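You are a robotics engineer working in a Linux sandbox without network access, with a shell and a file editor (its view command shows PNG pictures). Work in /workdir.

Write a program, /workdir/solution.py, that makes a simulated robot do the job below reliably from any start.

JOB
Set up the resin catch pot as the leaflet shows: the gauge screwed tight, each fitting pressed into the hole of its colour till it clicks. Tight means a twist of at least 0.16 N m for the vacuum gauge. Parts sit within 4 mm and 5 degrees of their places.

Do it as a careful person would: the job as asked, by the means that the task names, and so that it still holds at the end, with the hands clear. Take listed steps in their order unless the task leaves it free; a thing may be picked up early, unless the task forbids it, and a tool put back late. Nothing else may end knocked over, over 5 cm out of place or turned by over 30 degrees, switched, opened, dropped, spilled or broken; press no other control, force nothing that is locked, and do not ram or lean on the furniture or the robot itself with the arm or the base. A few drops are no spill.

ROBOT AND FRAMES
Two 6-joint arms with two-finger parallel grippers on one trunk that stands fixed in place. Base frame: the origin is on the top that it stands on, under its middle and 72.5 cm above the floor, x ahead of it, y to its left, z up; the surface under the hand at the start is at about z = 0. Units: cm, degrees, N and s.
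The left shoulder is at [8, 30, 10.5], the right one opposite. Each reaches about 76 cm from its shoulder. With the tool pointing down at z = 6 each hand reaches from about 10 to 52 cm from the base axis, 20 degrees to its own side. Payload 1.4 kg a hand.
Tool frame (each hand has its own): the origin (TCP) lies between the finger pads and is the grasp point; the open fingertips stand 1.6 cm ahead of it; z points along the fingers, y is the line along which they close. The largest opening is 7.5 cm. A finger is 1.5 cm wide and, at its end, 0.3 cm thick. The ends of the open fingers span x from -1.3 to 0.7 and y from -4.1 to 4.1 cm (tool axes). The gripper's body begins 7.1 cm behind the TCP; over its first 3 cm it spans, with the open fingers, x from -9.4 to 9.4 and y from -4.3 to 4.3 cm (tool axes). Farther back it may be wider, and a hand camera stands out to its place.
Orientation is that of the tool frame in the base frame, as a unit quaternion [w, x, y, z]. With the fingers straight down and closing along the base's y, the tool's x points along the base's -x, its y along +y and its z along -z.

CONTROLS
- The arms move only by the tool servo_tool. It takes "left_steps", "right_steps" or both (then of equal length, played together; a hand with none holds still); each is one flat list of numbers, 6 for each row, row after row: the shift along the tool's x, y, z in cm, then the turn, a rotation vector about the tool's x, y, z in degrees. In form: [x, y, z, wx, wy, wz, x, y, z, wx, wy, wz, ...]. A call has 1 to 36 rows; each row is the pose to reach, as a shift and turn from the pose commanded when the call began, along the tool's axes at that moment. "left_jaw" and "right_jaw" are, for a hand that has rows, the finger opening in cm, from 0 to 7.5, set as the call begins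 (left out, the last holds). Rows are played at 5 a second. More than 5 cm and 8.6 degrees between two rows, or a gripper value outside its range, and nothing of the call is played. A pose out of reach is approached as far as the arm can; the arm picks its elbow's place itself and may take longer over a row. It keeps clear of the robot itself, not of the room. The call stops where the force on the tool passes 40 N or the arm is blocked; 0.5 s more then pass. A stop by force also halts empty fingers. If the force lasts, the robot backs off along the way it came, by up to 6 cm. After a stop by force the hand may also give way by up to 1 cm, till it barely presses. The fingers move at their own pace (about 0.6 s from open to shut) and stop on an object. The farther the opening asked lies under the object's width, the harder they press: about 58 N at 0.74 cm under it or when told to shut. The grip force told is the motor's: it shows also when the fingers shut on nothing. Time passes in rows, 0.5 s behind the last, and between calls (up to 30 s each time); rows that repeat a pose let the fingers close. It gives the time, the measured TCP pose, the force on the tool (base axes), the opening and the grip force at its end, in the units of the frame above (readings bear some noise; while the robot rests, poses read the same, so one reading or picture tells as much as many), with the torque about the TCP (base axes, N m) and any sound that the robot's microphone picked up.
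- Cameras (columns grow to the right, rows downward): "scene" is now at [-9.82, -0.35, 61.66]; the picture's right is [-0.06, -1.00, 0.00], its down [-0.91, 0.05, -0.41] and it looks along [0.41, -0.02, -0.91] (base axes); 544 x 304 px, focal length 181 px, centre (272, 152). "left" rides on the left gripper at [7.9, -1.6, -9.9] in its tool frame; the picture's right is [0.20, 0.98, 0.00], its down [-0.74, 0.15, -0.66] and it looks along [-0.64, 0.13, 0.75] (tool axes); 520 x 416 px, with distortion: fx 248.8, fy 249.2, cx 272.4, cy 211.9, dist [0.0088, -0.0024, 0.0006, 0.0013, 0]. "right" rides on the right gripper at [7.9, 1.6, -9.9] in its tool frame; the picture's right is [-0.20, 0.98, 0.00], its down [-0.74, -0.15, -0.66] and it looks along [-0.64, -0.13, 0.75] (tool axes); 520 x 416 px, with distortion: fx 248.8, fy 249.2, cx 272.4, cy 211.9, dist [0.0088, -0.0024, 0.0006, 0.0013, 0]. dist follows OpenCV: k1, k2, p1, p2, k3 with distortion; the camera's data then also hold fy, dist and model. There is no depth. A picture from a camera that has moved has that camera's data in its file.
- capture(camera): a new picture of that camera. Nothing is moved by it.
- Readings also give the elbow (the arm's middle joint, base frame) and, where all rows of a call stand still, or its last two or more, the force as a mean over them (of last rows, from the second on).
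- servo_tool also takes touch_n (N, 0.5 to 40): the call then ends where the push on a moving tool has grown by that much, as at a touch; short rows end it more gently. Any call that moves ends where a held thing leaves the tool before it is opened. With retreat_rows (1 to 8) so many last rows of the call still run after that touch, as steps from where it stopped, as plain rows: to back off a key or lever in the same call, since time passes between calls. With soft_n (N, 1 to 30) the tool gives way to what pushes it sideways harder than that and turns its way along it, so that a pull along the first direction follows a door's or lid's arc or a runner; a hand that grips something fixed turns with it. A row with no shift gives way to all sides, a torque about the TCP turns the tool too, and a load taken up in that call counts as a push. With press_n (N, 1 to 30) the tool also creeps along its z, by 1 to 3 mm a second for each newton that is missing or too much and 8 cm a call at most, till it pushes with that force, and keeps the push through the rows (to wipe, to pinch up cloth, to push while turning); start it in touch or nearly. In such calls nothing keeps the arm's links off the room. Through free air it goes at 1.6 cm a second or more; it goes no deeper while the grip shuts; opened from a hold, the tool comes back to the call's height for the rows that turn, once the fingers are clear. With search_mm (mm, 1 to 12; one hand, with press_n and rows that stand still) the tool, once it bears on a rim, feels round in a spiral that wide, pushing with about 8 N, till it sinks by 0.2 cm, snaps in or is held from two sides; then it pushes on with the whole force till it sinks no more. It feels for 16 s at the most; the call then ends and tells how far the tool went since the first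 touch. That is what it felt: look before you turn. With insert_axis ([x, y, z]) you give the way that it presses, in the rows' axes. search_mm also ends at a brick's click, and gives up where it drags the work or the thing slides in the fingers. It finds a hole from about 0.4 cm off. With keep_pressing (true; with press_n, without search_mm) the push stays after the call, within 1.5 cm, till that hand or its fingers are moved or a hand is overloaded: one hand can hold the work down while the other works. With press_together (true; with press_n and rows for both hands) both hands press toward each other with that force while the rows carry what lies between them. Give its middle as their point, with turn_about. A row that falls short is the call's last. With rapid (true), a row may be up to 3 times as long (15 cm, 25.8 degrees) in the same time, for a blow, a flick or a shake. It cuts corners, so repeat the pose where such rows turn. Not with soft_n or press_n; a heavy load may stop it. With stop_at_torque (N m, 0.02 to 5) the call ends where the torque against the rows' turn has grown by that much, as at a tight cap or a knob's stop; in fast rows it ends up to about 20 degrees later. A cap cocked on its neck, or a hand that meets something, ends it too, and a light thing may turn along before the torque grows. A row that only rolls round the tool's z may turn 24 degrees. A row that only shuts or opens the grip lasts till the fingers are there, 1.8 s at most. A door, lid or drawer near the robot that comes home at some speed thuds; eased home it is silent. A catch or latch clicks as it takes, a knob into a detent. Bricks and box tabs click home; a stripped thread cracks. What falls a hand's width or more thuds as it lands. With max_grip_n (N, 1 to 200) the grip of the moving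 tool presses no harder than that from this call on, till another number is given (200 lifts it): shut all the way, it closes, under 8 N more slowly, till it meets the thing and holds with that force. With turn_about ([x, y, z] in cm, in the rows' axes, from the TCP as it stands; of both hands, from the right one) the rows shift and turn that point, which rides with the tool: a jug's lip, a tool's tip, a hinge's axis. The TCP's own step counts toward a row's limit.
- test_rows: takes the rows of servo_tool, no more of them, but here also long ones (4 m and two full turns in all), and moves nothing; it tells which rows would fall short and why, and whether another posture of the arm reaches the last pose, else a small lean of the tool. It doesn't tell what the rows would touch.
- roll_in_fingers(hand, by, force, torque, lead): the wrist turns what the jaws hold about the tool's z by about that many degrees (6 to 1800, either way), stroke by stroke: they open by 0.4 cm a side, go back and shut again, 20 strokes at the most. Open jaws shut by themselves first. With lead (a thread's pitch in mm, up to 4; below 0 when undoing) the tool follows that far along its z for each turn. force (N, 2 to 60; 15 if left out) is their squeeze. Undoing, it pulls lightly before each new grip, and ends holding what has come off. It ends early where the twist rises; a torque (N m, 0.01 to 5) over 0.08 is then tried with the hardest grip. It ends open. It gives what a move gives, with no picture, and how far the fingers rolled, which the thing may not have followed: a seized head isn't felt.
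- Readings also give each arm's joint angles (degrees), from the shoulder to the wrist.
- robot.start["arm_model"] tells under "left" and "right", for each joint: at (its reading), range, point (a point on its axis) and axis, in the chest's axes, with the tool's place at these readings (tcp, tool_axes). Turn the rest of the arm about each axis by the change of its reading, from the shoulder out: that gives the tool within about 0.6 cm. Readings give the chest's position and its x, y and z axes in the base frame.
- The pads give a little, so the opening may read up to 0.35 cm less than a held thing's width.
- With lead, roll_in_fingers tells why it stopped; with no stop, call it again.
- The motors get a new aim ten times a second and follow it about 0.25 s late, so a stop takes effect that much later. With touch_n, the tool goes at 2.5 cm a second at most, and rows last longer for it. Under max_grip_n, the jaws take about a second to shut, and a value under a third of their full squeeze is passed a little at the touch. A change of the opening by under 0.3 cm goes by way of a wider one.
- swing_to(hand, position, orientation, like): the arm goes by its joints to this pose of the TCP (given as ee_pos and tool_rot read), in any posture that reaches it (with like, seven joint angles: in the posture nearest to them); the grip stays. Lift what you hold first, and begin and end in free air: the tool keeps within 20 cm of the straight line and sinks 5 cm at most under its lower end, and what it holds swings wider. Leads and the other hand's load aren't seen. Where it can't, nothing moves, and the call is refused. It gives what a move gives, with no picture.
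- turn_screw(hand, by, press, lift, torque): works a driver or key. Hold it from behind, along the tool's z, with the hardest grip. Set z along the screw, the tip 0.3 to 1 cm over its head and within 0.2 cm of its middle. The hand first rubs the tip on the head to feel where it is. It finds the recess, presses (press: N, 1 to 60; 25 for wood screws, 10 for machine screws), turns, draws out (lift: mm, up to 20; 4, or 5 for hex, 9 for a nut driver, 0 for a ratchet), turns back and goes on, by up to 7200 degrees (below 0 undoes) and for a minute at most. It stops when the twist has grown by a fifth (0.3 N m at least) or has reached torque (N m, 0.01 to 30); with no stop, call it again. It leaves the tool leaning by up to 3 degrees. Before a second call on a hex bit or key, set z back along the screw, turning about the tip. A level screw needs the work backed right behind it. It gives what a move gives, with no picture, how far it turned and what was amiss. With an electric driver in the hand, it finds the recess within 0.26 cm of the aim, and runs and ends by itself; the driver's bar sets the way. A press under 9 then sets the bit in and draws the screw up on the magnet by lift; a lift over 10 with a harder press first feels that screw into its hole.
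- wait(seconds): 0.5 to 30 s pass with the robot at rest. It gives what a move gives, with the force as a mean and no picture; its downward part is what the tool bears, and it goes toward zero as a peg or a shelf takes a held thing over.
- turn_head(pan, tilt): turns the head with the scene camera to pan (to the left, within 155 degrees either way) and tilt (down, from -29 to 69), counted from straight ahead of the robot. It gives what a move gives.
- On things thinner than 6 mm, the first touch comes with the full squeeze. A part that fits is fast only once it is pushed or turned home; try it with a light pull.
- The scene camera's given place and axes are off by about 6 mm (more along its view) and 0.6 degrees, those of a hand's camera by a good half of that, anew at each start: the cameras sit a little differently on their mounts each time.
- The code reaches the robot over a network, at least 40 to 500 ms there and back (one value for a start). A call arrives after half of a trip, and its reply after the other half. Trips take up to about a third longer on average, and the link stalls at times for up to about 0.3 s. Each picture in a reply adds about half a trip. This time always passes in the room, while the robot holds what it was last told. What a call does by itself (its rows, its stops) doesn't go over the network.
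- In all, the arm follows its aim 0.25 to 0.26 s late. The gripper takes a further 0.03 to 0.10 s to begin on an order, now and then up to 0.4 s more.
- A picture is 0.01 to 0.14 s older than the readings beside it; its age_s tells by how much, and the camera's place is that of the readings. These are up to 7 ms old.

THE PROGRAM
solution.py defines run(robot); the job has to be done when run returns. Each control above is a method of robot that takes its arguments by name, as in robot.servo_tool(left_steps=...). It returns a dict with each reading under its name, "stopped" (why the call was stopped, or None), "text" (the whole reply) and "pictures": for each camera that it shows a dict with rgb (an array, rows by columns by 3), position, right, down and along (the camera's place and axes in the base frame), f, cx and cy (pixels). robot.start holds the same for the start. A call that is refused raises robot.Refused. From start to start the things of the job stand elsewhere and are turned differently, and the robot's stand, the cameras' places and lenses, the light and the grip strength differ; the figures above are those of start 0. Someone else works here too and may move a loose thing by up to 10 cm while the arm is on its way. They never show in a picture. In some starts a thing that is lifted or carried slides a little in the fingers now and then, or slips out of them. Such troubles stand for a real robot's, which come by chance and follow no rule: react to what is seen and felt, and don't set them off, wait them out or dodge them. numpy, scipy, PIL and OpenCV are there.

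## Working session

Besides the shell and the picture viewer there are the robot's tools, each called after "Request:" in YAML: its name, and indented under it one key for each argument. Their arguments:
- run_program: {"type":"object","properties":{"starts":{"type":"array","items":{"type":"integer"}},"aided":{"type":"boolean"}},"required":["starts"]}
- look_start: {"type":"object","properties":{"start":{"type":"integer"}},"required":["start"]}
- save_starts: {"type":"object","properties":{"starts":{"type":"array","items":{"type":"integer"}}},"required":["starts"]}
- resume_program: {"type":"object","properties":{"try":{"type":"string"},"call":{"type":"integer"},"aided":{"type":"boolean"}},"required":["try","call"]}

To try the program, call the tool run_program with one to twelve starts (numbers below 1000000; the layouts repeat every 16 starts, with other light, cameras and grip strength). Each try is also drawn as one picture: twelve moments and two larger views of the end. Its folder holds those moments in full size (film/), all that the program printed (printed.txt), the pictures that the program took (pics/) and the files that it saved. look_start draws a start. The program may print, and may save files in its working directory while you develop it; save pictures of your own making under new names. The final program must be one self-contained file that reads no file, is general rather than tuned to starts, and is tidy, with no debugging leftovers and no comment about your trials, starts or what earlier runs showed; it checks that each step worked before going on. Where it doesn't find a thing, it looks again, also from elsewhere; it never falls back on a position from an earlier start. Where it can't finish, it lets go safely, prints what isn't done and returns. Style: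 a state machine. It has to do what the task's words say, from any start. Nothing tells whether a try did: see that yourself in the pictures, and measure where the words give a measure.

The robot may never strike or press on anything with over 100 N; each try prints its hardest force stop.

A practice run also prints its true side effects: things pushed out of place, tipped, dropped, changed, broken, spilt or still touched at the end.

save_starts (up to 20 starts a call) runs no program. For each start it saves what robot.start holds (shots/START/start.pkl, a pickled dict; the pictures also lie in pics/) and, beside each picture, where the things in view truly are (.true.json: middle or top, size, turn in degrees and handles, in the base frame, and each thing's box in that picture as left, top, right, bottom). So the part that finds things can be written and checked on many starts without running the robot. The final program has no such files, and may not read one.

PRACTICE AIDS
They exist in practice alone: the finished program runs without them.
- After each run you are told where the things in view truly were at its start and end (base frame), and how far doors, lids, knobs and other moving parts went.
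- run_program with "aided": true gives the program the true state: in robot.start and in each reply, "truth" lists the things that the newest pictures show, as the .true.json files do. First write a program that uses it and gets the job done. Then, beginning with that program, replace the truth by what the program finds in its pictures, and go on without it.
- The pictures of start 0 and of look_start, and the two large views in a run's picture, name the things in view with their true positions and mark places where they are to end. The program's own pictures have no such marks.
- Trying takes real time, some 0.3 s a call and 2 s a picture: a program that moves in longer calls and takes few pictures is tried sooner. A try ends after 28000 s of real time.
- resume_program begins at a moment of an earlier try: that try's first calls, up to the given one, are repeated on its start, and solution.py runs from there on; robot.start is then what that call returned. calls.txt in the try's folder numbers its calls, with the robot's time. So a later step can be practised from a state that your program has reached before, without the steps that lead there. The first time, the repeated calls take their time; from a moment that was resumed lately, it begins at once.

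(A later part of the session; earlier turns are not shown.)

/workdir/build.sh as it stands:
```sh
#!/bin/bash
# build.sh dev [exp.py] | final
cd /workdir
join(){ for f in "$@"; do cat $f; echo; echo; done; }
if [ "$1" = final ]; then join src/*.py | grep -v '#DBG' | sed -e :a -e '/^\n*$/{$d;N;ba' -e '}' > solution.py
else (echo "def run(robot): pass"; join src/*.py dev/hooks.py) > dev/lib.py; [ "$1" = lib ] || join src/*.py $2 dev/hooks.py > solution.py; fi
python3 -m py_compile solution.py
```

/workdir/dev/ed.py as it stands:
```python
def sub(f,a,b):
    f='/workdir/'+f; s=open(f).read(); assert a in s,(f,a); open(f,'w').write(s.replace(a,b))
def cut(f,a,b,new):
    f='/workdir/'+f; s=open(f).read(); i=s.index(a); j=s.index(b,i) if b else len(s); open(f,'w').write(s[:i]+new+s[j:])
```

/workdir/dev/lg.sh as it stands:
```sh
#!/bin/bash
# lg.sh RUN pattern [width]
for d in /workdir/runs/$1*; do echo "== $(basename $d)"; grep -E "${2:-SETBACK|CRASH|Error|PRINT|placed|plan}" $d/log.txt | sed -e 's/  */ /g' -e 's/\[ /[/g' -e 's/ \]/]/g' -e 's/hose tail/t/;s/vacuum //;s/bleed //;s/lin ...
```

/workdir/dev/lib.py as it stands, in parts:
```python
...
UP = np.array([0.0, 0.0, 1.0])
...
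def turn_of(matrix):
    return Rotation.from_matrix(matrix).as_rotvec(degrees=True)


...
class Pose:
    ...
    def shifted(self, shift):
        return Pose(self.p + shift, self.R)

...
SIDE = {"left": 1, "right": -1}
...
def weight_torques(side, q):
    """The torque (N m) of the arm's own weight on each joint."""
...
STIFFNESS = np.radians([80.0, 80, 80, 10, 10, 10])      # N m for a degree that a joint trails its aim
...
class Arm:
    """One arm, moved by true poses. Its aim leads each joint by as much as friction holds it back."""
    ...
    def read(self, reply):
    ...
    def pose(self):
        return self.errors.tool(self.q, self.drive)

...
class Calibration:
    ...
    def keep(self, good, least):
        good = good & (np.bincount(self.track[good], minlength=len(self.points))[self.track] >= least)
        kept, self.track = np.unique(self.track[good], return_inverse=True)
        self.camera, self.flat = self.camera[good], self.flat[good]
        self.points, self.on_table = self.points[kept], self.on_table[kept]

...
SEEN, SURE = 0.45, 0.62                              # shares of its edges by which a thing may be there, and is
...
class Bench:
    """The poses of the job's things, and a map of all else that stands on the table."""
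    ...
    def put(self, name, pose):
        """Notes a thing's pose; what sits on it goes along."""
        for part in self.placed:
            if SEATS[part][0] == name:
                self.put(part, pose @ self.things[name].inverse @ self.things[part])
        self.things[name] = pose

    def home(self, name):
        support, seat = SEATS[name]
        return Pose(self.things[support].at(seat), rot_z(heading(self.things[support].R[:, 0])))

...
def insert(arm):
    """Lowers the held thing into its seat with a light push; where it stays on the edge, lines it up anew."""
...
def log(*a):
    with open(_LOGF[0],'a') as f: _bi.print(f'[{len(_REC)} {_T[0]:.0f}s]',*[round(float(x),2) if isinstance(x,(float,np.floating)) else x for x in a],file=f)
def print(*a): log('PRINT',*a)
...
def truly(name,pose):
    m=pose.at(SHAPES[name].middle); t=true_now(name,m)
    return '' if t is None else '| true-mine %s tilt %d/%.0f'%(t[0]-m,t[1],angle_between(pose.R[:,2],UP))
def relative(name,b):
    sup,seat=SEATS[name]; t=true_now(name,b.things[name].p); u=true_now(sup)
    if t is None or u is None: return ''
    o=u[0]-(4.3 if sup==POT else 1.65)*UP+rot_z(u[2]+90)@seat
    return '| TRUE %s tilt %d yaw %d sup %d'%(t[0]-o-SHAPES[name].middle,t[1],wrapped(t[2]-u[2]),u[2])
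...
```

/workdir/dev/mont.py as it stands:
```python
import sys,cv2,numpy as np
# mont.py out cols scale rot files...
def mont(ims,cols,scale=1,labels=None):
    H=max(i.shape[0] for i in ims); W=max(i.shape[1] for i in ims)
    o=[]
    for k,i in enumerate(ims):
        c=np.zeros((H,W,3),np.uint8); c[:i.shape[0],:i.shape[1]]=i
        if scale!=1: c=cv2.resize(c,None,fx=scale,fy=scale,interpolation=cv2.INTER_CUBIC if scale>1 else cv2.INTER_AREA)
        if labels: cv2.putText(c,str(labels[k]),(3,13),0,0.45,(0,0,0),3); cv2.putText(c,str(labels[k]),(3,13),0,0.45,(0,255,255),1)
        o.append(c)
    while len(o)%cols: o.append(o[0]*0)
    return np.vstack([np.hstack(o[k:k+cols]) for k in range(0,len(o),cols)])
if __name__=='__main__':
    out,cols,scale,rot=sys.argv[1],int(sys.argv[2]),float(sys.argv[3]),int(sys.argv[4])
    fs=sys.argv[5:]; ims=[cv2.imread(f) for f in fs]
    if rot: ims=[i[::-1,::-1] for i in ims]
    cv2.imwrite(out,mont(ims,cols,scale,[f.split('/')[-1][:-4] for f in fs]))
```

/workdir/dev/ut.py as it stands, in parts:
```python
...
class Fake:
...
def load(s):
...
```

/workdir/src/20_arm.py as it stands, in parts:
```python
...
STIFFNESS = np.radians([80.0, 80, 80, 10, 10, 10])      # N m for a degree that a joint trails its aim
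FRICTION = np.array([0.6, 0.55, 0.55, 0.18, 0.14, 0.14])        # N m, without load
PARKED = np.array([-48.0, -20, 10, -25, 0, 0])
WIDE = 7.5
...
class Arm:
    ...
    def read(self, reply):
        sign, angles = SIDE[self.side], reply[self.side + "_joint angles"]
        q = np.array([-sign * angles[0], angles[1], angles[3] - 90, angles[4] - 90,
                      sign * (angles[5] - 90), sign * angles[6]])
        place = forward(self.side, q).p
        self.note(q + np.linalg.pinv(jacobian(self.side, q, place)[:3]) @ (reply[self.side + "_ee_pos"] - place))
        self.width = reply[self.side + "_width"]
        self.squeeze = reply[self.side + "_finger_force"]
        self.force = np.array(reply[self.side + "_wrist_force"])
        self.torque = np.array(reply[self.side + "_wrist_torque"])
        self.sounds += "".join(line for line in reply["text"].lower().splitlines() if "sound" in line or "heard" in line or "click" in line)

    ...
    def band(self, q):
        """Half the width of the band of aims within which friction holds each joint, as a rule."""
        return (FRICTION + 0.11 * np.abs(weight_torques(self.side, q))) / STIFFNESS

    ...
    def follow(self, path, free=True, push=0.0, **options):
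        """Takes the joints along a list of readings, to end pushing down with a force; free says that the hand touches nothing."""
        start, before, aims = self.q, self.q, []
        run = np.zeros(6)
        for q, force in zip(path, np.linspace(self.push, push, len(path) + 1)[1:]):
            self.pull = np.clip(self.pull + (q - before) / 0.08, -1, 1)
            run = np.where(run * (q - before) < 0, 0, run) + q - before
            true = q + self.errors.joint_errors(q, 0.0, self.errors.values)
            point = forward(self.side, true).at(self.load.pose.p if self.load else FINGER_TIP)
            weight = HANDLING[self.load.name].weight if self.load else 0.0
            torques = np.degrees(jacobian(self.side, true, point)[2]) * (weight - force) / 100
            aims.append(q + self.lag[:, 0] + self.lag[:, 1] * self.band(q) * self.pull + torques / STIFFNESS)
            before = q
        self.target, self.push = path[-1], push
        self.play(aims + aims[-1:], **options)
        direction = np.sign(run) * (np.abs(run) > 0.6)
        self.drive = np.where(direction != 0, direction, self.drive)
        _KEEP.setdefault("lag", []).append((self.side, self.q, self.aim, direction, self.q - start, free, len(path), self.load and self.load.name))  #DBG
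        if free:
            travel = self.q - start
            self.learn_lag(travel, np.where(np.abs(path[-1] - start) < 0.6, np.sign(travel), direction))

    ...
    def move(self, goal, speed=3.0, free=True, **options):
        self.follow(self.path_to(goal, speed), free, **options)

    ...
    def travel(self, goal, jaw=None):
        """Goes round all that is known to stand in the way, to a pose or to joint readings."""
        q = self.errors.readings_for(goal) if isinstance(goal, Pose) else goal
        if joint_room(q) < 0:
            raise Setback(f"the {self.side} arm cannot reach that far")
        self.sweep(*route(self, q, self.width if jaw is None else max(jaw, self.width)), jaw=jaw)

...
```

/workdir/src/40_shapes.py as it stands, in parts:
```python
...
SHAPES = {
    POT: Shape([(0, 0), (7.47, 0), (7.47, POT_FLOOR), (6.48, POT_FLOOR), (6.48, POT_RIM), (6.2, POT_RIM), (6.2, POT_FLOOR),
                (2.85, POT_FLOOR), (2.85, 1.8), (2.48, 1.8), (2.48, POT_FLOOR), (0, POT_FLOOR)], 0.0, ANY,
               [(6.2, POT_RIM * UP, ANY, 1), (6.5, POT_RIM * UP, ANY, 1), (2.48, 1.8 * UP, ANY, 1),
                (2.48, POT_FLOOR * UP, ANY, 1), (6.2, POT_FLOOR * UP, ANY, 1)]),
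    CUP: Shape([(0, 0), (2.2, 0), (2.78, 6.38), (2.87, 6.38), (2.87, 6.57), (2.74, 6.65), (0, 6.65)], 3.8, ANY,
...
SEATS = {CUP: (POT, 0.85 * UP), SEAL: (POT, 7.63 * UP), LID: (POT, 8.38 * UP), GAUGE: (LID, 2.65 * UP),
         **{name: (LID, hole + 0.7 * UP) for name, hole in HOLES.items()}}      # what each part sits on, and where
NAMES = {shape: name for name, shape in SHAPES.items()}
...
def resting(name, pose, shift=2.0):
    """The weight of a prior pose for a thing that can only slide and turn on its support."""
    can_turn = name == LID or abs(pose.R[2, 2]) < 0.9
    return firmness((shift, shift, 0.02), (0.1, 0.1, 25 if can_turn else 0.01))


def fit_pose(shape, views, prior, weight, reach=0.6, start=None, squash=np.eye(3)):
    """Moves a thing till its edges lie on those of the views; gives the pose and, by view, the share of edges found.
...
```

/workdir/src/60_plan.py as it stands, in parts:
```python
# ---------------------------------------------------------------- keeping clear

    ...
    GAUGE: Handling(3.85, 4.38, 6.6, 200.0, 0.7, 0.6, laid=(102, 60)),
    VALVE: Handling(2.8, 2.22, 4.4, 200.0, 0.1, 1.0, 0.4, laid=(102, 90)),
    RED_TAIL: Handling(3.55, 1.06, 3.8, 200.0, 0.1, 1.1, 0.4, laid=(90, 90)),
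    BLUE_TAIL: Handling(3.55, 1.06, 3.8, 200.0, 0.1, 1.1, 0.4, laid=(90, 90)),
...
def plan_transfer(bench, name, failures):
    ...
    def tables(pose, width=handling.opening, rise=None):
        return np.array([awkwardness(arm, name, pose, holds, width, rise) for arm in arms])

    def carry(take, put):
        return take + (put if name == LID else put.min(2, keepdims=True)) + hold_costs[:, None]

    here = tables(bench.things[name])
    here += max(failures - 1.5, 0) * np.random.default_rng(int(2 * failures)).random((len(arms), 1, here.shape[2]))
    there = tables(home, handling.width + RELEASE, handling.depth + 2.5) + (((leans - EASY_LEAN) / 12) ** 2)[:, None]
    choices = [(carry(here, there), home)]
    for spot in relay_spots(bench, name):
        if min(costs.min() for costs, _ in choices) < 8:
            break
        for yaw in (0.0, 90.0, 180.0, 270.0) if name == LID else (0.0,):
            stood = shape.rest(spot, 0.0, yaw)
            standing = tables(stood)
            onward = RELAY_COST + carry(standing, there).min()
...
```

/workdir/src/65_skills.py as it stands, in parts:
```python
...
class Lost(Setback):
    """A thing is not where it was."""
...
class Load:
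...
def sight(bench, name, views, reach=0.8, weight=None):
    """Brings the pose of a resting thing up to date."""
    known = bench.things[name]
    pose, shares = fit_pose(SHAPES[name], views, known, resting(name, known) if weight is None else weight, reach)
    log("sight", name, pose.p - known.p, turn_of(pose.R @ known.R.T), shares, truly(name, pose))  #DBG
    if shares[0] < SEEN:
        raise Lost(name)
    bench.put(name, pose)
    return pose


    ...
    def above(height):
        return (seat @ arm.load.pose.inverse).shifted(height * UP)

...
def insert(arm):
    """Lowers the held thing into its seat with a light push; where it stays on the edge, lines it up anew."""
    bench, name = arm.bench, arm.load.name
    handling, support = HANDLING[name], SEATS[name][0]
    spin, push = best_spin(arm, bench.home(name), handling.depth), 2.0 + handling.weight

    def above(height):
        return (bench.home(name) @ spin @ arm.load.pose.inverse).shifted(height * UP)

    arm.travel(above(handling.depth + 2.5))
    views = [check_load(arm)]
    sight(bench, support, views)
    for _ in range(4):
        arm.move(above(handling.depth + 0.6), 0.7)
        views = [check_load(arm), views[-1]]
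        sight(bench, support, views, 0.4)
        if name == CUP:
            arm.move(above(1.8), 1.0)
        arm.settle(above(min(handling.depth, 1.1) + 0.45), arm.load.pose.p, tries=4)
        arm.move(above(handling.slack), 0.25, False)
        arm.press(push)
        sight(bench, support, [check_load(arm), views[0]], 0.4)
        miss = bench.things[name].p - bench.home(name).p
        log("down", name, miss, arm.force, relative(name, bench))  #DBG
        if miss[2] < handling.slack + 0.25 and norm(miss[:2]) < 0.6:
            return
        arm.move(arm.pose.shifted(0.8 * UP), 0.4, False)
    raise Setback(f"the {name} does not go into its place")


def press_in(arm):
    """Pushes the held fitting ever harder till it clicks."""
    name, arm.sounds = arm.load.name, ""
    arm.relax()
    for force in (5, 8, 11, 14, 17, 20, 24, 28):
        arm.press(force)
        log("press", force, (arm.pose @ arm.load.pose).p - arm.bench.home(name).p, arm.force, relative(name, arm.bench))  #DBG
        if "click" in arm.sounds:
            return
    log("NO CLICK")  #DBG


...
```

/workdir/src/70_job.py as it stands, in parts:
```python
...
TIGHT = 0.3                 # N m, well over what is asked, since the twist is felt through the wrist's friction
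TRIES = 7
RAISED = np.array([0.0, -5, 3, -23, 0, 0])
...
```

View /workdir/tmp/a.png

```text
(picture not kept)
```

```bash
cd /workdir && awk -F'[[ ]' '$2>=110 && $2<=119' runs/014_start7/log.txt | grep settle | sed -e 's/  */ /g' -e 's/\[ /[/g' -e 's/ \]/]/g' | cut -c1-220; cat > dev/tr.py <<'E'
# tr.py RUN first last names... : trace of joints, force and truth by call
import sys; sys.path.insert(0,'/workdir/dev')
from ut import *
run=glob.glob('/workdir/runs/'+sys.argv[1])[0]; a,b=int(sys.argv[2]),int(sys.argv[3]); names=sys.argv[4:]
start,rec=pickle.load(open(run+'/rec.pkl','rb')); K=pickle.load(open(run+'/keep.pkl','rb'))
B=Bench(); arms={s:Arm(Fake(start),s,B) for s in SIDE}
for x,v in zip(arms.values(),K['values']): x.errors.values=v
side='left'
for i,(n,k,d) in enumerate(rec[:b],1):
    if isinstance(d,str): continue
    side='left' if 'left_steps' in k else 'right' if 'right_steps' in k else side
    if 'time_s' in d: [x.read(d) for x in arms.values()]
    if i>=a:
        x=arms[side]; T=[(t['name'].split()[-1],t['centre'],t['tilt'],t['yaw']) for t in d.get('truth',[]) if any(t['name'].endswith(m) for m in names)]
        print(i,n[:5],*(( side[0],x.pose.p,x.q.round(1),x.force,x.width) if n!='capture' else ()),*[' '.join(map(str,t)) for t in T])
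E
./build.sh lib; python3 dev/tr.py 014_start7 109 121 pot lid gauge | sed -e 's/  */ /g'
```

```text
[112 155s] settle [-0. 0. 0.92 0.17 -0.06 0.22] [0.19 -2.8 1.47 -2.62 1.26 0.75]
[113 157s] settle [0.17 0.22 0.8 0.41 -0.25 0.2] [0.21 -2.38 -2.53 0.58 1.22 0.67]
[114 158s] settle [0.3 0.35 0.7 0.6 -0.47 0.15] [0.26 -2.65 -2.17 -0.39 1.18 0.68]
[115 159s] settle [-0.31 -0.64 -1.75 -2.8 2. -0.22] [0.21 -1.65 -0.76 -2.16 1.06 0.7]
[116 161s] settle [0.19 -0.07 -0.56 -0.99 0.54 -0.4] [0.19 0.81 0.21 0.29 1.06 0.58]
109 servo r [38.07 15.63 18.78] [ 54.2 44.8 -57.1 -29. 4. 0.8] [-2.7 -4.6 -2.6] 4.25 pot [37.5, 15.8, 4.3] 0 -110.0 lid [37.6, 15.8, 10.0] 0 -90.0 gauge [37.9, 15.9, 17.0] 1 159.0
110 captu pot [37.5, 15.8, 4.3] 0 -110.0 lid [37.6, 15.8, 10.0] 0 -90.0 gauge [37.9, 15.9, 17.0] 1 160.0
111 servo r [37.94 15.72 15.4 ] [ 54.3 42.6 -45.9 -36.2 4.4 1. ] [4.9 5.3 3.4] 4.25 pot [37.5, 15.8, 4.3] 0 -110.0 lid [37.7, 15.9, 10.0] 1 -90.0 gauge [37.7, 15.9, 13.5] 1 160.0
112 captu pot [37.5, 15.8, 4.3] 0 -110.0 lid [37.7, 15.9, 10.0] 1 -90.0 gauge [37.7, 15.9, 13.5] 1 160.0
113 servo r [37.84 15.56 15.46] [ 54.3 42.6 -46.2 -35.5 4.4 1.2] [-1.2 -1. -6. ] 4.25 pot [37.5, 15.8, 4.3] 0 -110.0 lid [37.6, 15.7, 10.1] 1 -90.0 gauge [37.6, 15.8, 13.5] 1 160.0
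114 servo r [37.73 15.44 15.57] [ 54.3 42.5 -46.5 -34.8 4.5 1.2] [ 0.7 1. -1.2] 4.25 pot [37.5, 15.8, 4.3] 0 -110.0 lid [37.4, 15.6, 10.0] 0 -90.0 gauge [37.5, 15.6, 13.6] 1 160.0
115 servo r [38.16 16.19 18. ] [ 54.3 41.8 -48.9 -35.9 4.7 1.4] [ 0.5 0.5 -1.5] 4.25 pot [37.5, 15.8, 4.3] 0 -110.0 lid [37.4, 15.6, 10.0] 0 -90.0 gauge [38.0, 16.5, 16.1] 3 161.0
116 servo r [37.77 15.75 16.82] [ 54.3 41.9 -47.6 -35.1 4.9 1.5] [-0.5 -0.9 -1.3] 4.25 pot [37.5, 15.8, 4.3] 0 -110.0 lid [37.4, 15.6, 10.0] 0 -90.0 gauge [37.6, 16.0, 15.1] 1 161.0
117 servo r [38.07 16.12 15.95] [ 54.3 41.9 -45.2 -37.9 4.6 1.3] [1. 1.9 1.5] 4.25 pot [37.5, 15.8, 4.3] 0 -110.0 lid [37.4, 15.6, 10.0] 0 -90.0 gauge [37.8, 16.4, 14.2] 1 161.0
118 servo r [37.91 15.84 15.65] [ 54.1 42. -45.2 -37. 4.6 1.4] [0.9 2.6 6.3] 4.25 pot [37.5, 15.8, 4.3] 0 -110.0 lid [37.4, 15.6, 10.0] 0 -90.0 gauge [37.7, 16.1, 14.0] 0 161.0
119 captu pot [37.5, 15.8, 4.3] 0 -110.0 lid [37.4, 15.6, 10.0] 0 -90.0 gauge [37.7, 16.1, 14.0] 0 161.0
120 servo r [37.92 15.87 15.81] [ 54. 41.9 -45.2 -37.1 4.8 1.4] [-0.2 -0.8 -1.6] 4.23 pot [37.5, 15.8, 4.3] 0 -110.0 lid [37.4, 15.6, 10.0] 0 -90.0 gauge [37.7, 16.1, 14.0] 0 161.0
121 servo r [37.97 16.12 20.7 ] [ 53.9 47.2 -65.2 -25.4 5. 1.5] [-2.9 -2.8 -2.5] 4.23 pot [37.5, 15.8, 4.3] 0 -110.0 lid [37.4, 15.6, 10.0] 0 -90.0 gauge [37.9, 16.4, 19.0] 3 161.0
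```

```bash
cd /workdir && cat > dev/lag2.py <<'E'
import sys; sys.path.insert(0,'/workdir/dev')
from ut import *
for run in sorted(sum([glob.glob('/workdir/runs/'+a) for a in sys.argv[1:]],[])):
    L=pickle.load(open(run+'/keep.pkl','rb'))['lag']
    for side in SIDE:
        D=[l for l in L if l[0]==side and (l[5] or l[6]>8)]
        q,aim,dr,tr=[np.array([l[i] for l in D]) for i in (1,2,3,4)]
        tau=weight_torques(side,q)
        for j in (1,2,3):
            m=(dr[:,j]!=0)&(dr[:,j]*tr[:,j]>0.5); y=(aim-q)[m,j]; t=tau[m,j]/STIFFNESS[j]; d=dr[m,j]
            A=np.column_stack([np.ones(m.sum()),t,d,d*abs(t)]); c=np.linalg.lstsq(A,y,rcond=None)[0]
            A0=A[:,[0,2,3]]; c0=np.linalg.lstsq(A0,y,rcond=None)[0]
            print(run[-11:],side[0],j+1,m.sum(),'c',c,'res %.2f'%(y-A@c).std(),'no-slope %.2f'%(y-A0@c0).std(),'tau',np.percentile(t,[0,100]))
E
python3 dev/lag2.py '014*'
```

```text
/014_start0 l 2 51 c [-0.07 -0.03  0.29  0.19] res 0.24 no-slope 0.24 tau [ 1.29 10.32]
/014_start0 l 3 59 c [ 0.09 -0.09 -0.5   0.39] res 0.41 no-slope 0.42 tau [3.38 4.88]
/014_start0 l 4 63 c [-0.01  0.01  1.36  0.02] res 0.40 no-slope 0.40 tau [-2.08  6.84]
/014_start0 r 2 25 c [ 0.   -0.02  0.47  0.19] res 0.15 no-slope 0.16 tau [2.12 8.54]
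/014_start0 r 3 27 c [ 1.86 -0.53  4.57 -0.76] res 0.34 no-slope 0.35 tau [4.02 4.67]
/014_start0 r 4 27 c [ 0.44 -0.07  0.72  0.11] res 0.29 no-slope 0.29 tau [3.86 5.79]
/014_start7 l 2 85 c [ 0.1  -0.03  0.62  0.22] res 0.65 no-slope 0.65 tau [1.4  7.05]
/014_start7 l 3 103 c [-6.5   1.4   3.42 -0.51] res 0.68 no-slope 0.74 tau [3.66 4.56]
/014_start7 l 4 106 c [-0.51  0.05  0.33  0.3 ] res 0.58 no-slope 0.59 tau [-2.46  5.88]
/014_start7 r 2 75 c [-0.   -0.06  0.42  0.18] res 0.29 no-slope 0.31 tau [0.63 9.03]
/014_start7 r 3 86 c [-0.26  0.03  0.82  0.04] res 0.41 no-slope 0.41 tau [3.93 4.73]
/014_start7 r 4 87 c [-0.   -0.04  1.07  0.02] res 0.32 no-slope 0.32 tau [-0.6   6.79]
```

```bash
cd /workdir && python3 - <<'E'
import sys; sys.path.insert(0,'dev')
from ed import *
sub('src/20_arm.py','''line for line in reply["text"].lower().splitlines() if "sound" in line or "heard" in line or "click" in line)''','''line for line in reply["text"].splitlines() if line.startswith("heard"))''')
sub('src/20_arm.py','''FRICTION = np.array([0.6, 0.55, 0.55, 0.18, 0.14, 0.14])        # N m, without load
''','''FRICTION = np.array([0.6, 0.58, 0.58, 0.19, 0.14, 0.14])        # N m, without load
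LOAD_FRICTION = np.array([0.0, 0.17, 0.14, 0.05, 0.05, 0.0])    # as a share of a joint's load
''')
sub('src/20_arm.py','(FRICTION + 0.11 *','(FRICTION + LOAD_FRICTION *')
sub('src/20_arm.py','len(path), self.load and self.load.name))','len(path), self.load and self.load.name, path[-1], push, len(_REC)))')
sub('src/40_shapes.py','hole + 0.7 * UP','hole + 0.6 * UP')
sub('src/60_plan.py',"0.1, 1.0, 0.4, laid","0.1, 1.15, 0.5, laid")
sub('src/60_plan.py',"0.1, 1.1, 0.4, laid","0.1, 1.15, 0.5, laid")
cut('src/65_skills.py','    for force in (5, 8','# ------------------------------','''    for force in range(6, 40, 4):
        arm.move(arm.pose.shifted(-0.15 * UP), 0.06, False, push=force)
        log("press", force, (arm.pose @ arm.load.pose).p - arm.bench.home(name).p, arm.force, relative(name, arm.bench))  #DBG
        if "snap" in arm.sounds or "click" in arm.sounds:
            return
    log("NO CLICK")  #DBG


''')
sub('src/65_skills.py','''    pose, shares = fit_pose(SHAPES[name], views, known, resting(name, known) if weight is None else weight, reach)
    log("sight", name, pose.p - known.p, turn_of(pose.R @ known.R.T), shares, truly(name, pose))  #DBG
    if shares[0] < SEEN:
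        raise Lost(name)
    bench.put(name, pose)
    return pose
''','''    for views, reach in ((views, reach), (views[:1], 2 * reach)):
        pose, shares = fit_pose(SHAPES[name], views, known, resting(name, known) if weight is None else weight, reach)
        log("sight", name, pose.p - known.p, turn_of(pose.R @ known.R.T), shares, truly(name, pose))  #DBG
        if not shares[0] < SEEN:
            bench.put(name, pose)
            return pose
    raise Lost(name)
''')
sub('src/65_skills.py','''    sight(bench, support, views)
    for _ in range(4):''','''    sight(bench, support, views)
    arm.move(above(handling.depth + 1.4), 0.7)
    for _ in range(4):''')
sub('src/65_skills.py','arm.travel(above(handling.depth + 2.5))','arm.travel(above(handling.depth + 2.8))')
sub('src/60_plan.py','handling.depth + 2.5)','handling.depth + 2.8)')
sub('src/70_job.py','TRIES = 7','TRIES = 4')
E
rm cache/k*.pkl; ./build.sh dev
```

```text
(no output)
```

Request:
run_program:
  starts: [1,2,4,6,7,9,10,12]
  aided: true

```text
start 1: the program ran to its end; ended at 729 s after 444 calls; force stops 0; side effects: none; picture: runs/015_start1/film.png
truly, at the start (base frame, cm): catch pot middle [39.8, 15.9, 4.3], turned -175.0 degrees; liner cup middle [15.7, 12.5, 3.3], turned -42.0 degrees; rim seal middle [16.1, -7.1, 0.7], turned 133.0 degrees; pot lid middle [45.4, -1.5, 1.7], turned -90.0 degrees; vacuum gauge middle [51.2, -30.9, 2.4], turned -155.0 degrees; hose tail middle [50.4, -14.6, 2.3], turned 155.0 degrees; hose tail middle [55.7, -22.4, 2.3], turned -44.0 degrees; bleed valve middle [17.5, -24.5, 1.8], turned -166.0 degrees; fittings block middle [36.8, -22.5, 0.9], turned -90.0 degrees; balsa core block middle [36.8, -49.5, 1.0], turned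 -93.0 degrees; foam core block middle [25.8, -49.5, 1.0], turned -85.0 degrees; leaflet middle [64.5, 8.0, 13.3], turned -90.0 degrees; balsa core block middle [36.8, -59.0, 1.0], turned -87.0 degrees; light cover middle [41.8, 61.0, 1.0], turned -90.0 degrees; plywood hard point middle [14.8, -49.5, 1.0], turned -94.0 degrees; foam core block middle [25.8, -59.0, 1.0], turned -95.0 degrees
truly, at the end (base frame, cm): catch pot middle [39.8, 15.9, 4.3], turned -175.0 degrees; rim seal middle [39.7, 15.8, 8.3], turned -177.0 degrees; pot lid middle [39.6, 15.9, 10.0], turned -174.0 degrees; vacuum gauge middle [47.9, -30.7, 2.4], turned -152.0 degrees; hose tail middle [55.7, -22.4, 2.3], turned -44.0 degrees; bleed valve middle [17.5, -24.5, 1.8], turned -166.0 degrees; foam core block middle [25.8, -49.5, 1.0], turned -85.0 degrees; plywood hard point middle [14.8, -49.5, 1.0], turned -94.0 degrees; foam core block middle [25.8, -59.0, 1.0], turned -95.0 degrees; cover nut middle [27.8, 55.0, 1.2], turned -90.0 degrees; balsa core block middle [36.8, -49.5, 1.0], turned -93.0 degrees; plywood hard point middle [14.8, -59.0, 1.0], turned -86.0 degrees; balsa core block middle [36.8, -59.0, 1.0], turned -87.0 degrees; light cover middle [41.8, 61.0, 1.0], turned -90.0 degrees; fittings block middle [36.8, -22.5, 0.9], turned -90.0 degrees

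start 2: the program ran to its end; ended at 1043 s after 543 calls; force stops 0; side effects: ml nut1 tipped; ml nut1 was pushed out of place; picture: runs/015_start2/film.png
truly, at the start (base frame, cm): catch pot middle [18.5, 12.8, 4.3], turned -28.0 degrees; liner cup middle [35.6, 20.0, 3.3], turned 106.0 degrees; rim seal middle [17.5, -10.5, 0.7], turned 155.0 degrees; pot lid middle [46.3, -18.0, 1.7], turned -90.0 degrees; vacuum gauge middle [24.0, -26.2, 2.4], turned 74.0 degrees; hose tail middle [30.6, -41.5, 1.0], turned 178.0 degrees; hose tail middle [51.6, -34.0, 2.3], turned -172.0 degrees; bleed valve middle [46.1, -3.8, 1.8], turned -178.0 degrees; fittings block middle [35.9, -33.8, 0.9], turned -91.0 degrees; cover nut middle [27.8, 45.0, 1.2], turned -90.0 degrees; light cover middle [41.8, 51.0, 1.0], turned -90.0 degrees; cover nut middle [27.8, 57.0, 1.2], turned -90.0 degrees; balsa core block middle [36.8, -59.5, 1.0], turned -93.0 degrees; foam core block middle [25.8, -59.5, 1.0], turned -85.0 degrees; leaflet middle [64.5, -2.0, 13.3], turned -90.0 degrees; plywood hard point middle [14.8, -59.5, 1.0], turned -94.0 degrees
truly, at the end (base frame, cm): catch pot middle [18.5, 12.8, 4.3], turned -28.0 degrees; liner cup middle [18.5, 12.8, 4.2], turned 75.0 degrees; rim seal middle [18.5, 12.9, 8.3], turned 141.0 degrees; pot lid middle [18.3, 12.9, 10.0], turned -30.0 degrees; vacuum gauge middle [18.3, 12.9, 13.0], turned -169.0 degrees; hose tail middle [21.0, -11.1, 2.3], turned -73.0 degrees; hose tail middle [21.9, 9.8, 11.2], turned -23.0 degrees; bleed valve middle [20.7, 17.1, 10.7], turned 83.0 degrees; cover nut middle [27.8, 45.0, 1.2], turned -90.0 degrees; cover nut middle [30.3, 51.5, 1.1], turned -67.0 degrees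; cover nut middle [27.8, 57.0, 1.2], turned -90.0 degrees; foam core block middle [25.8, -59.5, 1.0], turned -85.0 degrees; plywood hard point middle [14.8, -59.5, 1.0], turned -94.0 degrees; balsa core block middle [36.8, -59.5, 1.0], turned -93.0 degrees; fittings block middle [35.9, -33.8, 0.9], turned -91.0 degrees; light cover middle [41.8, 51.0, 1.0], turned -90.0 degrees

start 4: the program ran to its end; ended at 140 s after 56 calls; force stops 0; side effects: none; picture: runs/015_start4/film.png
truly, at the start (base frame, cm): catch pot middle [37.3, 15.1, 4.3], turned -173.0 degrees; liner cup middle [22.2, 6.0, 3.3], turned -111.0 degrees; rim seal middle [24.1, -8.4, 0.7], turned -15.0 degrees; pot lid middle [44.5, -7.6, 1.7], turned -86.0 degrees; vacuum gauge middle [49.1, -23.4, 2.4], turned -72.0 degrees; hose tail middle [30.4, -33.1, 2.3], turned 75.0 degrees; hose tail middle [14.1, -23.0, 2.3], turned 5.0 degrees; bleed valve middle [18.4, -28.6, 1.8], turned 41.0 degrees; fittings block middle [36.3, -22.9, 0.9], turned -92.0 degrees; balsa core block middle [36.8, -49.5, 1.0], turned -93.0 degrees; leaflet middle [64.4, 11.5, 13.3], turned -91.0 degrees; cover nut middle [27.8, 55.0, 1.2], turned -90.0 degrees; balsa core block middle [36.8, -59.0, 1.0], turned -87.0 degrees; light cover middle [41.8, 61.0, 1.0], turned -90.0 degrees; plywood hard point middle [14.8, -49.5, 1.0], turned -94.0 degrees; foam core block middle [25.8, -59.0, 1.0], turned -95.0 degrees
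truly, at the end (base frame, cm): catch pot middle [37.3, 15.1, 4.3], turned -173.0 degrees; liner cup middle [25.0, 14.1, 3.3], turned -115.0 degrees; rim seal middle [24.1, -8.4, 0.7], turned -15.0 degrees; pot lid middle [44.5, -7.6, 1.7], turned -86.0 degrees; vacuum gauge middle [49.1, -23.4, 2.4], turned -72.0 degrees; hose tail middle [30.4, -33.1, 2.3], turned 75.0 degrees; hose tail middle [14.1, -23.0, 2.3], turned 5.0 degrees; bleed valve middle [18.4, -28.6, 1.8], turned 41.0 degrees; foam core block middle [25.8, -49.5, 1.0], turned -85.0 degrees; cover nut middle [27.8, 55.0, 1.2], turned -90.0 degrees; foam core block middle [25.8, -59.0, 1.0], turned -95.0 degrees; balsa core block middle [36.8, -49.5, 1.0], turned -93.0 degrees; cover nut middle [29.8, 61.0, 1.2], turned -90.0 degrees; plywood hard point middle [14.8, -59.0, 1.0], turned -86.0 degrees; balsa core block middle [36.8, -59.0, 1.0], turned -87.0 degrees; light cover middle [41.8, 61.0, 1.0], turned -90.0 degrees

start 6: the program ran to its end; ended at 322 s after 159 calls; force stops 0; side effects: none; picture: runs/015_start6/film.png
truly, at the start (base frame, cm): catch pot middle [32.8, 17.0, 4.3], turned -90.0 degrees; liner cup middle [28.0, 31.6, 3.3], turned -40.0 degrees; rim seal middle [15.7, 1.7, 0.7], turned -95.0 degrees; pot lid middle [41.2, -0.1, 1.7], turned -91.0 degrees; vacuum gauge middle [48.4, -23.2, 2.4], turned -65.0 degrees; hose tail middle [22.7, -10.4, 2.3], turned -35.0 degrees; hose tail middle [28.4, -8.3, 2.3], turned 33.0 degrees; bleed valve middle [47.0, -14.8, 1.8], turned -97.0 degrees; fittings block middle [31.8, -17.5, 0.9], turned -90.0 degrees; balsa core block middle [31.8, -44.5, 1.0], turned -93.0 degrees; leaflet middle [59.6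, 14.5, 13.3], turned -90.0 degrees; foam core block middle [20.8, -54.0, 1.0], turned -95.0 degrees; plywood hard point middle [9.8, -44.5, 1.0], turned -94.0 degrees; cover nut middle [22.8, 60.0, 1.2], turned -90.0 degrees; light cover middle [36.8, 66.0, 1.0], turned -90.0 degrees; plywood hard point middle [9.8, -54.0, 1.0], turned -86.0 degrees
truly, at the end (base frame, cm): catch pot middle [32.8, 17.0, 4.3], turned -90.0 degrees; liner cup middle [32.9, 16.9, 4.2], turned -65.0 degrees; rim seal middle [32.8, 17.0, 8.3], turned -51.0 degrees; pot lid middle [32.7, 17.0, 10.0], turned -91.0 degrees; vacuum gauge middle [48.4, -23.2, 2.4], turned -64.0 degrees; hose tail middle [22.7, -10.4, 2.3], turned -35.0 degrees; hose tail middle [28.4, -8.3, 2.3], turned 33.0 degrees; bleed valve middle [47.0, -14.8, 1.8], turned -97.0 degrees; foam core block middle [20.8, -54.0, 1.0], turned -95.0 degrees; foam core block middle [20.8, -44.5, 1.0], turned -85.0 degrees; balsa core block middle [31.8, -54.0, 1.0], turned -87.0 degrees; balsa core block middle [31.8, -44.5, 1.0], turned -93.0 degrees; plywood hard point middle [9.8, -54.0, 1.0], turned -86.0 degrees; plywood hard point middle [9.8, -44.5, 1.0], turned -94.0 degrees; light cover middle [36.8, 66.0, 1.0], turned -90.0 degrees; fittings block middle [31.8, -17.5, 0.9], turned -90.0 degrees

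start 7: the program ran to its end; ended at 493 s after 321 calls; force stops 0; side effects: none; picture: runs/015_start7/film.png
truly, at the start (base frame, cm): catch pot middle [37.5, 15.8, 4.3], turned -110.0 degrees; liner cup middle [33.1, 34.0, 3.3], turned 36.0 degrees; rim seal middle [20.5, -3.7, 0.7], turned -82.0 degrees; pot lid middle [41.3, -3.0, 1.7], turned -90.0 degrees; vacuum gauge middle [25.9, -28.1, 2.4], turned 79.0 degrees; hose tail middle [18.4, 9.4, 2.3], turned -50.0 degrees; hose tail middle [46.7, -16.6, 2.3], turned -52.0 degrees; bleed valve middle [7.9, -12.2, 1.8], turned -91.0 degrees; fittings block middle [31.8, -17.5, 0.9], turned -90.0 degrees; balsa core block middle [31.8, -44.5, 1.0], turned -93.0 degrees; leaflet middle [59.5, 13.0, 13.3], turned -90.0 degrees; balsa core block middle [31.8, -54.0, 1.0], turned -87.0 degrees; foam core block middle [20.8, -54.0, 1.0], turned -95.0 degrees; plywood hard point middle [9.8, -44.5, 1.0], turned -94.0 degrees; cover nut middle [22.8, 60.0, 1.2], turned -90.0 degrees; light cover middle [36.8, 66.0, 1.0], turned -90.0 degrees
truly, at the end (base frame, cm): catch pot middle [37.5, 15.8, 4.3], turned -110.0 degrees; liner cup middle [37.7, 15.9, 4.2], turned 3.0 degrees; rim seal middle [37.6, 15.8, 8.3], turned -43.0 degrees; pot lid middle [41.3, -3.7, 1.7], turned -94.0 degrees; vacuum gauge middle [25.9, -28.1, 2.4], turned 79.0 degrees; hose tail middle [18.4, 9.4, 2.3], turned -50.0 degrees; hose tail middle [46.7, -16.6, 2.3], turned -52.0 degrees; bleed valve middle [7.9, -12.2, 1.8], turned -91.0 degrees; foam core block middle [20.8, -54.0, 1.0], turned -95.0 degrees; foam core block middle [20.8, -44.5, 1.0], turned -85.0 degrees; balsa core block middle [31.8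, -54.0, 1.0], turned -87.0 degrees; balsa core block middle [31.8, -44.5, 1.0], turned -93.0 degrees; light cover middle [36.8, 66.0, 1.0], turned -90.0 degrees; fittings block middle [31.8, -17.5, 0.9], turned -90.0 degrees; leaflet middle [51.7, -79.0, 13.3], turned -90.0 degrees

start 9: the program ran to its end; ended at 871 s after 578 calls; force stops 0; side effects: none; picture: runs/015_start9/film.png
truly, at the start (base frame, cm): catch pot middle [32.8, 17.3, 4.3], turned -127.0 degrees; liner cup middle [24.1, 34.8, 3.3], turned -157.0 degrees; rim seal middle [22.3, -3.5, 0.7], turned -95.0 degrees; pot lid middle [41.3, -3.0, 1.7], turned -90.0 degrees; vacuum gauge middle [50.8, -13.7, 1.7], turned -31.0 degrees; hose tail middle [9.5, -11.4, 2.3], turned -19.0 degrees; hose tail middle [38.3, -29.4, 2.3], turned -135.0 degrees; bleed valve middle [16.4, 11.2, 1.8], turned 124.0 degrees; fittings block middle [34.6, -18.5, 0.9], turned -93.0 degrees; balsa core block middle [31.8, -44.5, 1.0], turned -93.0 degrees; leaflet middle [59.8, 15.0, 13.3], turned -91.0 degrees; foam core block middle [20.8, -54.0, 1.0], turned -95.0 degrees; plywood hard point middle [9.8, -44.5, 1.0], turned -94.0 degrees; cover nut middle [22.8, 60.0, 1.2], turned -90.0 degrees; light cover middle [36.8, 66.0, 1.0], turned -90.0 degrees; plywood hard point middle [9.8, -54.0, 1.0], turned -86.0 degrees
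truly, at the end (base frame, cm): catch pot middle [32.8, 17.3, 4.3], turned -127.0 degrees; liner cup middle [33.0, 17.3, 4.2], turned 138.0 degrees; rim seal middle [32.7, 17.4, 8.3], turned -57.0 degrees; pot lid middle [32.6, 17.5, 10.0], turned -127.0 degrees; vacuum gauge middle [32.6, 17.5, 13.0], turned -61.0 degrees; hose tail middle [34.8, 21.8, 11.2], turned 64.0 degrees; hose tail middle [29.1, 14.2, 11.2], turned -96.0 degrees; bleed valve middle [36.4, 14.6, 10.7], turned 131.0 degrees; foam core block middle [20.8, -54.0, 1.0], turned -95.0 degrees; foam core block middle [20.8, -44.5, 1.0], turned -85.0 degrees; balsa core block middle [31.8, -54.0, 1.0], turned -87.0 degrees; balsa core block middle [31.8, -44.5, 1.0], turned -93.0 degrees; light cover middle [36.8, 66.0, 1.0], turned -90.0 degrees; fittings block middle [34.6, -18.5, 0.9], turned -93.0 degrees; leaflet middle [51.7, -79.0, 13.3], turned -90.0 degrees

start 10: the program ran to its end; ended at 565 s after 303 calls; force stops 0; side effects: none; picture: runs/015_start10/film.png
truly, at the start (base frame, cm): catch pot middle [30.7, 13.2, 4.3], turned -125.0 degrees; liner cup middle [47.0, 19.5, 3.3], turned -14.0 degrees; rim seal middle [28.0, -6.8, 0.7], turned -90.0 degrees; pot lid middle [46.3, -8.0, 1.7], turned -90.0 degrees; vacuum gauge middle [61.3, -22.6, 2.4], turned 84.0 degrees; hose tail middle [13.9, -7.6, 2.3], turned -142.0 degrees; bleed valve middle [25.2, -20.2, 1.8], turned 23.0 degrees; fittings block middle [41.7, -27.4, 0.9], turned -68.0 degrees; balsa core block middle [36.8, -49.5, 1.0], turned -93.0 degrees; foam core block middle [25.8, -49.5, 1.0], turned -85.0 degrees; cover nut middle [27.8, 55.0, 1.2], turned -90.0 degrees; leaflet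 middle [64.5, 8.0, 13.3], turned -90.0 degrees; balsa core block middle [36.8, -59.0, 1.0], turned -87.0 degrees; light cover middle [41.8, 61.0, 1.0], turned -90.0 degrees; plywood hard point middle [14.8, -49.5, 1.0], turned -94.0 degrees; cover nut middle [29.8, 61.0, 1.2], turned -90.0 degrees
truly, at the end (base frame, cm): catch pot middle [30.7, 13.2, 4.3], turned -125.0 degrees; liner cup middle [30.8, 13.2, 4.2], turned -27.0 degrees; rim seal middle [30.6, 13.2, 8.3], turned -64.0 degrees; pot lid middle [46.2, -8.2, 1.7], turned -90.0 degrees; vacuum gauge middle [61.3, -22.6, 2.4], turned 84.0 degrees; hose tail middle [25.8, -30.3, 2.3], turned -42.0 degrees; hose tail middle [13.9, -7.6, 2.3], turned -142.0 degrees; bleed valve middle [25.2, -20.2, 1.8], turned 23.0 degrees; foam core block middle [25.8, -49.5, 1.0], turned -85.0 degrees; cover nut middle [27.8, 55.0, 1.2], turned -90.0 degrees; foam core block middle [25.8, -59.0, 1.0], turned -95.0 degrees; plywood hard point middle [14.8, -59.0, 1.0], turned -86.0 degrees; balsa core block middle [36.8, -49.5, 1.0], turned -93.0 degrees; balsa core block middle [36.8, -59.0, 1.0], turned -87.0 degrees; light cover middle [41.8, 61.0, 1.0], turned -90.0 degrees; fittings block middle [41.7, -27.4, 0.9], turned -68.0 degrees

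start 12: the program ran to its end; ended at 294 s after 176 calls; force stops 0; side effects: none; picture: runs/015_start12/film.png
truly, at the start (base frame, cm): catch pot middle [38.1, 24.3, 4.3], turned 93.0 degrees; liner cup middle [21.0, 18.0, 3.3], turned -70.0 degrees; rim seal middle [22.6, -2.8, 0.7], turned -98.0 degrees; pot lid middle [46.3, -8.0, 1.7], turned -90.0 degrees; vacuum gauge middle [29.2, -31.6, 2.4], turned 152.0 degrees; hose tail middle [54.4, -29.3, 2.3], turned -91.0 degrees; hose tail middle [39.0, 7.4, 2.3], turned 2.0 degrees; bleed valve middle [35.2, -13.5, 1.8], turned 81.0 degrees; fittings block middle [36.8, -22.5, 0.9], turned -90.0 degrees; balsa core block middle [36.8, -49.5, 1.0], turned -93.0 degrees; foam core block middle [25.8, -49.5, 1.0], turned -85.0 degrees; balsa core block middle [36.8, -59.0, 1.0], turned -87.0 degrees; leaflet middle [64.5, 8.0, 13.3], turned -90.0 degrees; light cover middle [41.8, 61.0, 1.0], turned -90.0 degrees; plywood hard point middle [14.8, -49.5, 1.0], turned -94.0 degrees; foam core block middle [25.8, -59.0, 1.0], turned -95.0 degrees
truly, at the end (base frame, cm): catch pot middle [38.1, 24.3, 4.3], turned 93.0 degrees; liner cup middle [38.3, 24.2, 4.2], turned -91.0 degrees; rim seal middle [38.2, 24.4, 8.3], turned -53.0 degrees; pot lid middle [20.4, -5.7, 1.7], turned 1.0 degrees; vacuum gauge middle [29.2, -31.6, 2.4], turned 152.0 degrees; hose tail middle [54.4, -29.3, 2.3], turned -91.0 degrees; bleed valve middle [35.2, -13.5, 1.8], turned 81.0 degrees; cover nut middle [27.8, 55.0, 1.2], turned -90.0 degrees; foam core block middle [25.8, -49.5, 1.0], turned -85.0 degrees; plywood hard point middle [14.8, -49.5, 1.0], turned -94.0 degrees; foam core block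 middle [25.8, -59.0, 1.0], turned -95.0 degrees; cover nut middle [29.8, 61.0, 1.2], turned -90.0 degrees; balsa core block middle [36.8, -49.5, 1.0], turned -93.0 degrees; plywood hard point middle [14.8, -59.0, 1.0], turned -86.0 degrees; balsa core block middle [36.8, -59.0, 1.0], turned -87.0 degrees; light cover middle [41.8, 61.0, 1.0], turned -90.0 degrees
```

```bash
cd /workdir && dev/lg.sh 015 'SETBACK|CRASH|Error|plan|CLICK|REFUSED' 125 | grep -vE 'plan (cup|seal) .* home'
```

```text
== 015_start1
[106 200s] plan lid left lean 22.5 bite 0.3 cost 2.75 home
[114 213s] SETBACK the fingers do not get round the lid
[117 216s] plan lid left lean 22.5 bite 0.3 cost 2.75 home
[145 254s] plan gauge right lean 40.0 bite 0.0 cost 6.04 home
[196 329s] SETBACK the gauge does not go into its place
[222 381s] plan gauge right lean 40.0 bite 0.0 cost 6.0 home
[275 455s] SETBACK the gauge does not go into its place
[301 506s] plan gauge right lean 40.0 bite 0.0 cost 6.27 home
[353 581s] SETBACK the gauge does not go into its place
[379 631s] plan gauge right lean 40.0 bite 0.0 cost 6.28 home
[430 704s] SETBACK the gauge does not go into its place
== 015_start10
[83 161s] SETBACK the left arm was stopped: stopped in row 5 (left hand): the held thing left the tool; the commanded pose is
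[120 219s] plan lid left lean 25.0 bite 0.3 cost 2.56 home
[174 286s] SETBACK the lid does not go into its place
[195 318s] plan lid left lean 25.0 bite 0.3 cost 2.6 home
[204 337s] SETBACK the fingers do not get round the lid
[207 340s] plan lid left lean 27.5 bite 0.3 cost 2.99 home
[220 357s] SETBACK the pot is not where it was
[300 553s] SETBACK the pot cannot be found
== 015_start12
[99 178s] plan lid right lean 27.5 bite 0.3 cost 7.48 (array([20., -6., 0.]), array([0., 0., 1.]))
[109 196s] SETBACK the right arm was stopped: stopped in row 9 (right hand): the held thing left the tool; the commanded pose
[121 215s] plan lid right lean 27.5 bite 0.3 cost 7.47 (array([20., -6., 0.]), array([0., 0., 1.]))
[142 241s] plan lid left lean 17.5 bite 0.3 cost 1.78 home
[151 260s] SETBACK the fingers do not get round the lid
[154 264s] plan lid left lean 17.5 bite 0.3 cost 2.08 home
[162 273s] SETBACK the fingers do not get round the lid
[165 276s] plan lid left lean 17.5 bite 0.3 cost 2.29 home
[173 285s] SETBACK the fingers do not get round the lid
== 015_start2
[99 192s] plan lid right lean 17.5 bite 0.3 cost 1.8 home
[135 250s] plan gauge right lean 20.0 bite 0.0 cost 1.85 home
[265 498s] plan valve left lean 25.0 bite 0.0 cost 5.29 home
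[276 514s] SETBACK the valve is held too awkwardly
[294 543s] plan valve left lean 25.0 bite 0.0 cost 5.29 home
[306 568s] SETBACK the valve is held too awkwardly
[324 597s] plan valve left lean 25.0 bite 0.0 cost 5.4 home
[353 646s] plan blue t right lean 27.5 bite 0.3 cost 4.78 home
[381 691s] plan red t right lean 90.0 bite 0.8 cost 18.7 (array([19., -12., 1.]), array([0.5 , 0.87, 0.]))
[406 743s] plan red t left lean -45.0 bite 0.8 cost 12.14 (array([27., -8., 0.]), array([0., 0., 1.]))
[415 766s] SETBACK the red t is not where it was
[471 919s] SETBACK the red t cannot be found
[481 937s] plan red t left lean 57.5 bite 0.8 cost 14.25 (array([20., -11., 0.]), array([0., 0., 1.]))
[504 977s] plan red t left lean 25.0 bite 0.3 cost 4.41 home
[530 1018s] SETBACK the left arm was stopped: out of reach
== 015_start4
[53 88s] SETBACK there is no way to take the cup
[54 88s] SETBACK there is no way to take the cup
[55 88s] SETBACK there is no way to take the cup
[56 88s] SETBACK there is no way to take the cup
== 015_start6
[104 207s] plan lid left lean 17.5 bite 0.3 cost 1.81 home
[132 246s] plan gauge right lean 37.5 bite 0.0 cost 4.87 home
[140 264s] SETBACK the right arm was stopped: stopped in row 5 (right hand): the held thing left the tool; the commanded pose
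[152 285s] SETBACK there is no way to take the gauge
[155 297s] SETBACK there is no way to take the gauge
[157 306s] SETBACK there is no way to take the gauge
== 015_start7
[102 181s] plan lid left lean 17.5 bite 0.3 cost 1.86 home
[153 244s] SETBACK the lid does not go into its place
[174 276s] plan lid left lean 17.5 bite 0.3 cost 1.87 home
[226 346s] SETBACK the lid does not go into its place
[237 366s] plan lid left lean 17.5 bite 0.3 cost 1.93 home
[246 385s] SETBACK the fingers do not get round the lid
[258 404s] plan lid left lean 17.5 bite 0.3 cost 2.15 home
[308 471s] SETBACK the lid does not go into its place
== 015_start9
[99 178s] plan lid left lean 17.5 bite 0.3 cost 1.99 home
[150 240s] SETBACK the lid does not go into its place
[170 270s] plan lid left lean 17.5 bite 0.3 cost 1.99 home
[179 288s] SETBACK the fingers do not get round the lid
[182 291s] plan lid left lean 17.5 bite 0.3 cost 2.06 home
[237 353s] plan gauge right lean 92.5 bite 0.0 cost 9.05 (array([17., -10., 3.]), array([0.85, 0.49, -0.21]))
[264 404s] plan gauge left lean 25.0 bite 0.0 cost 3.24 home
[397 631s] plan valve left lean 10.0 bite 0.0 cost 4.29 home
[444 687s] plan blue t right lean 30.0 bite 0.3 cost 4.22 home
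[472 728s] SETBACK the right arm was stopped: stopped in row 5 (right hand): the arm was blocked; the commanded pose is now t
[491 754s] plan blue t right lean 30.0 bite 0.3 cost 4.18 home
[536 808s] plan red t left lean 27.5 bite 0.8 cost 6.18 home
[545 828s] SETBACK the fingers do not get round the red t
[548 831s] plan red t left lean 27.5 bite 0.8 cost 6.18 home
```

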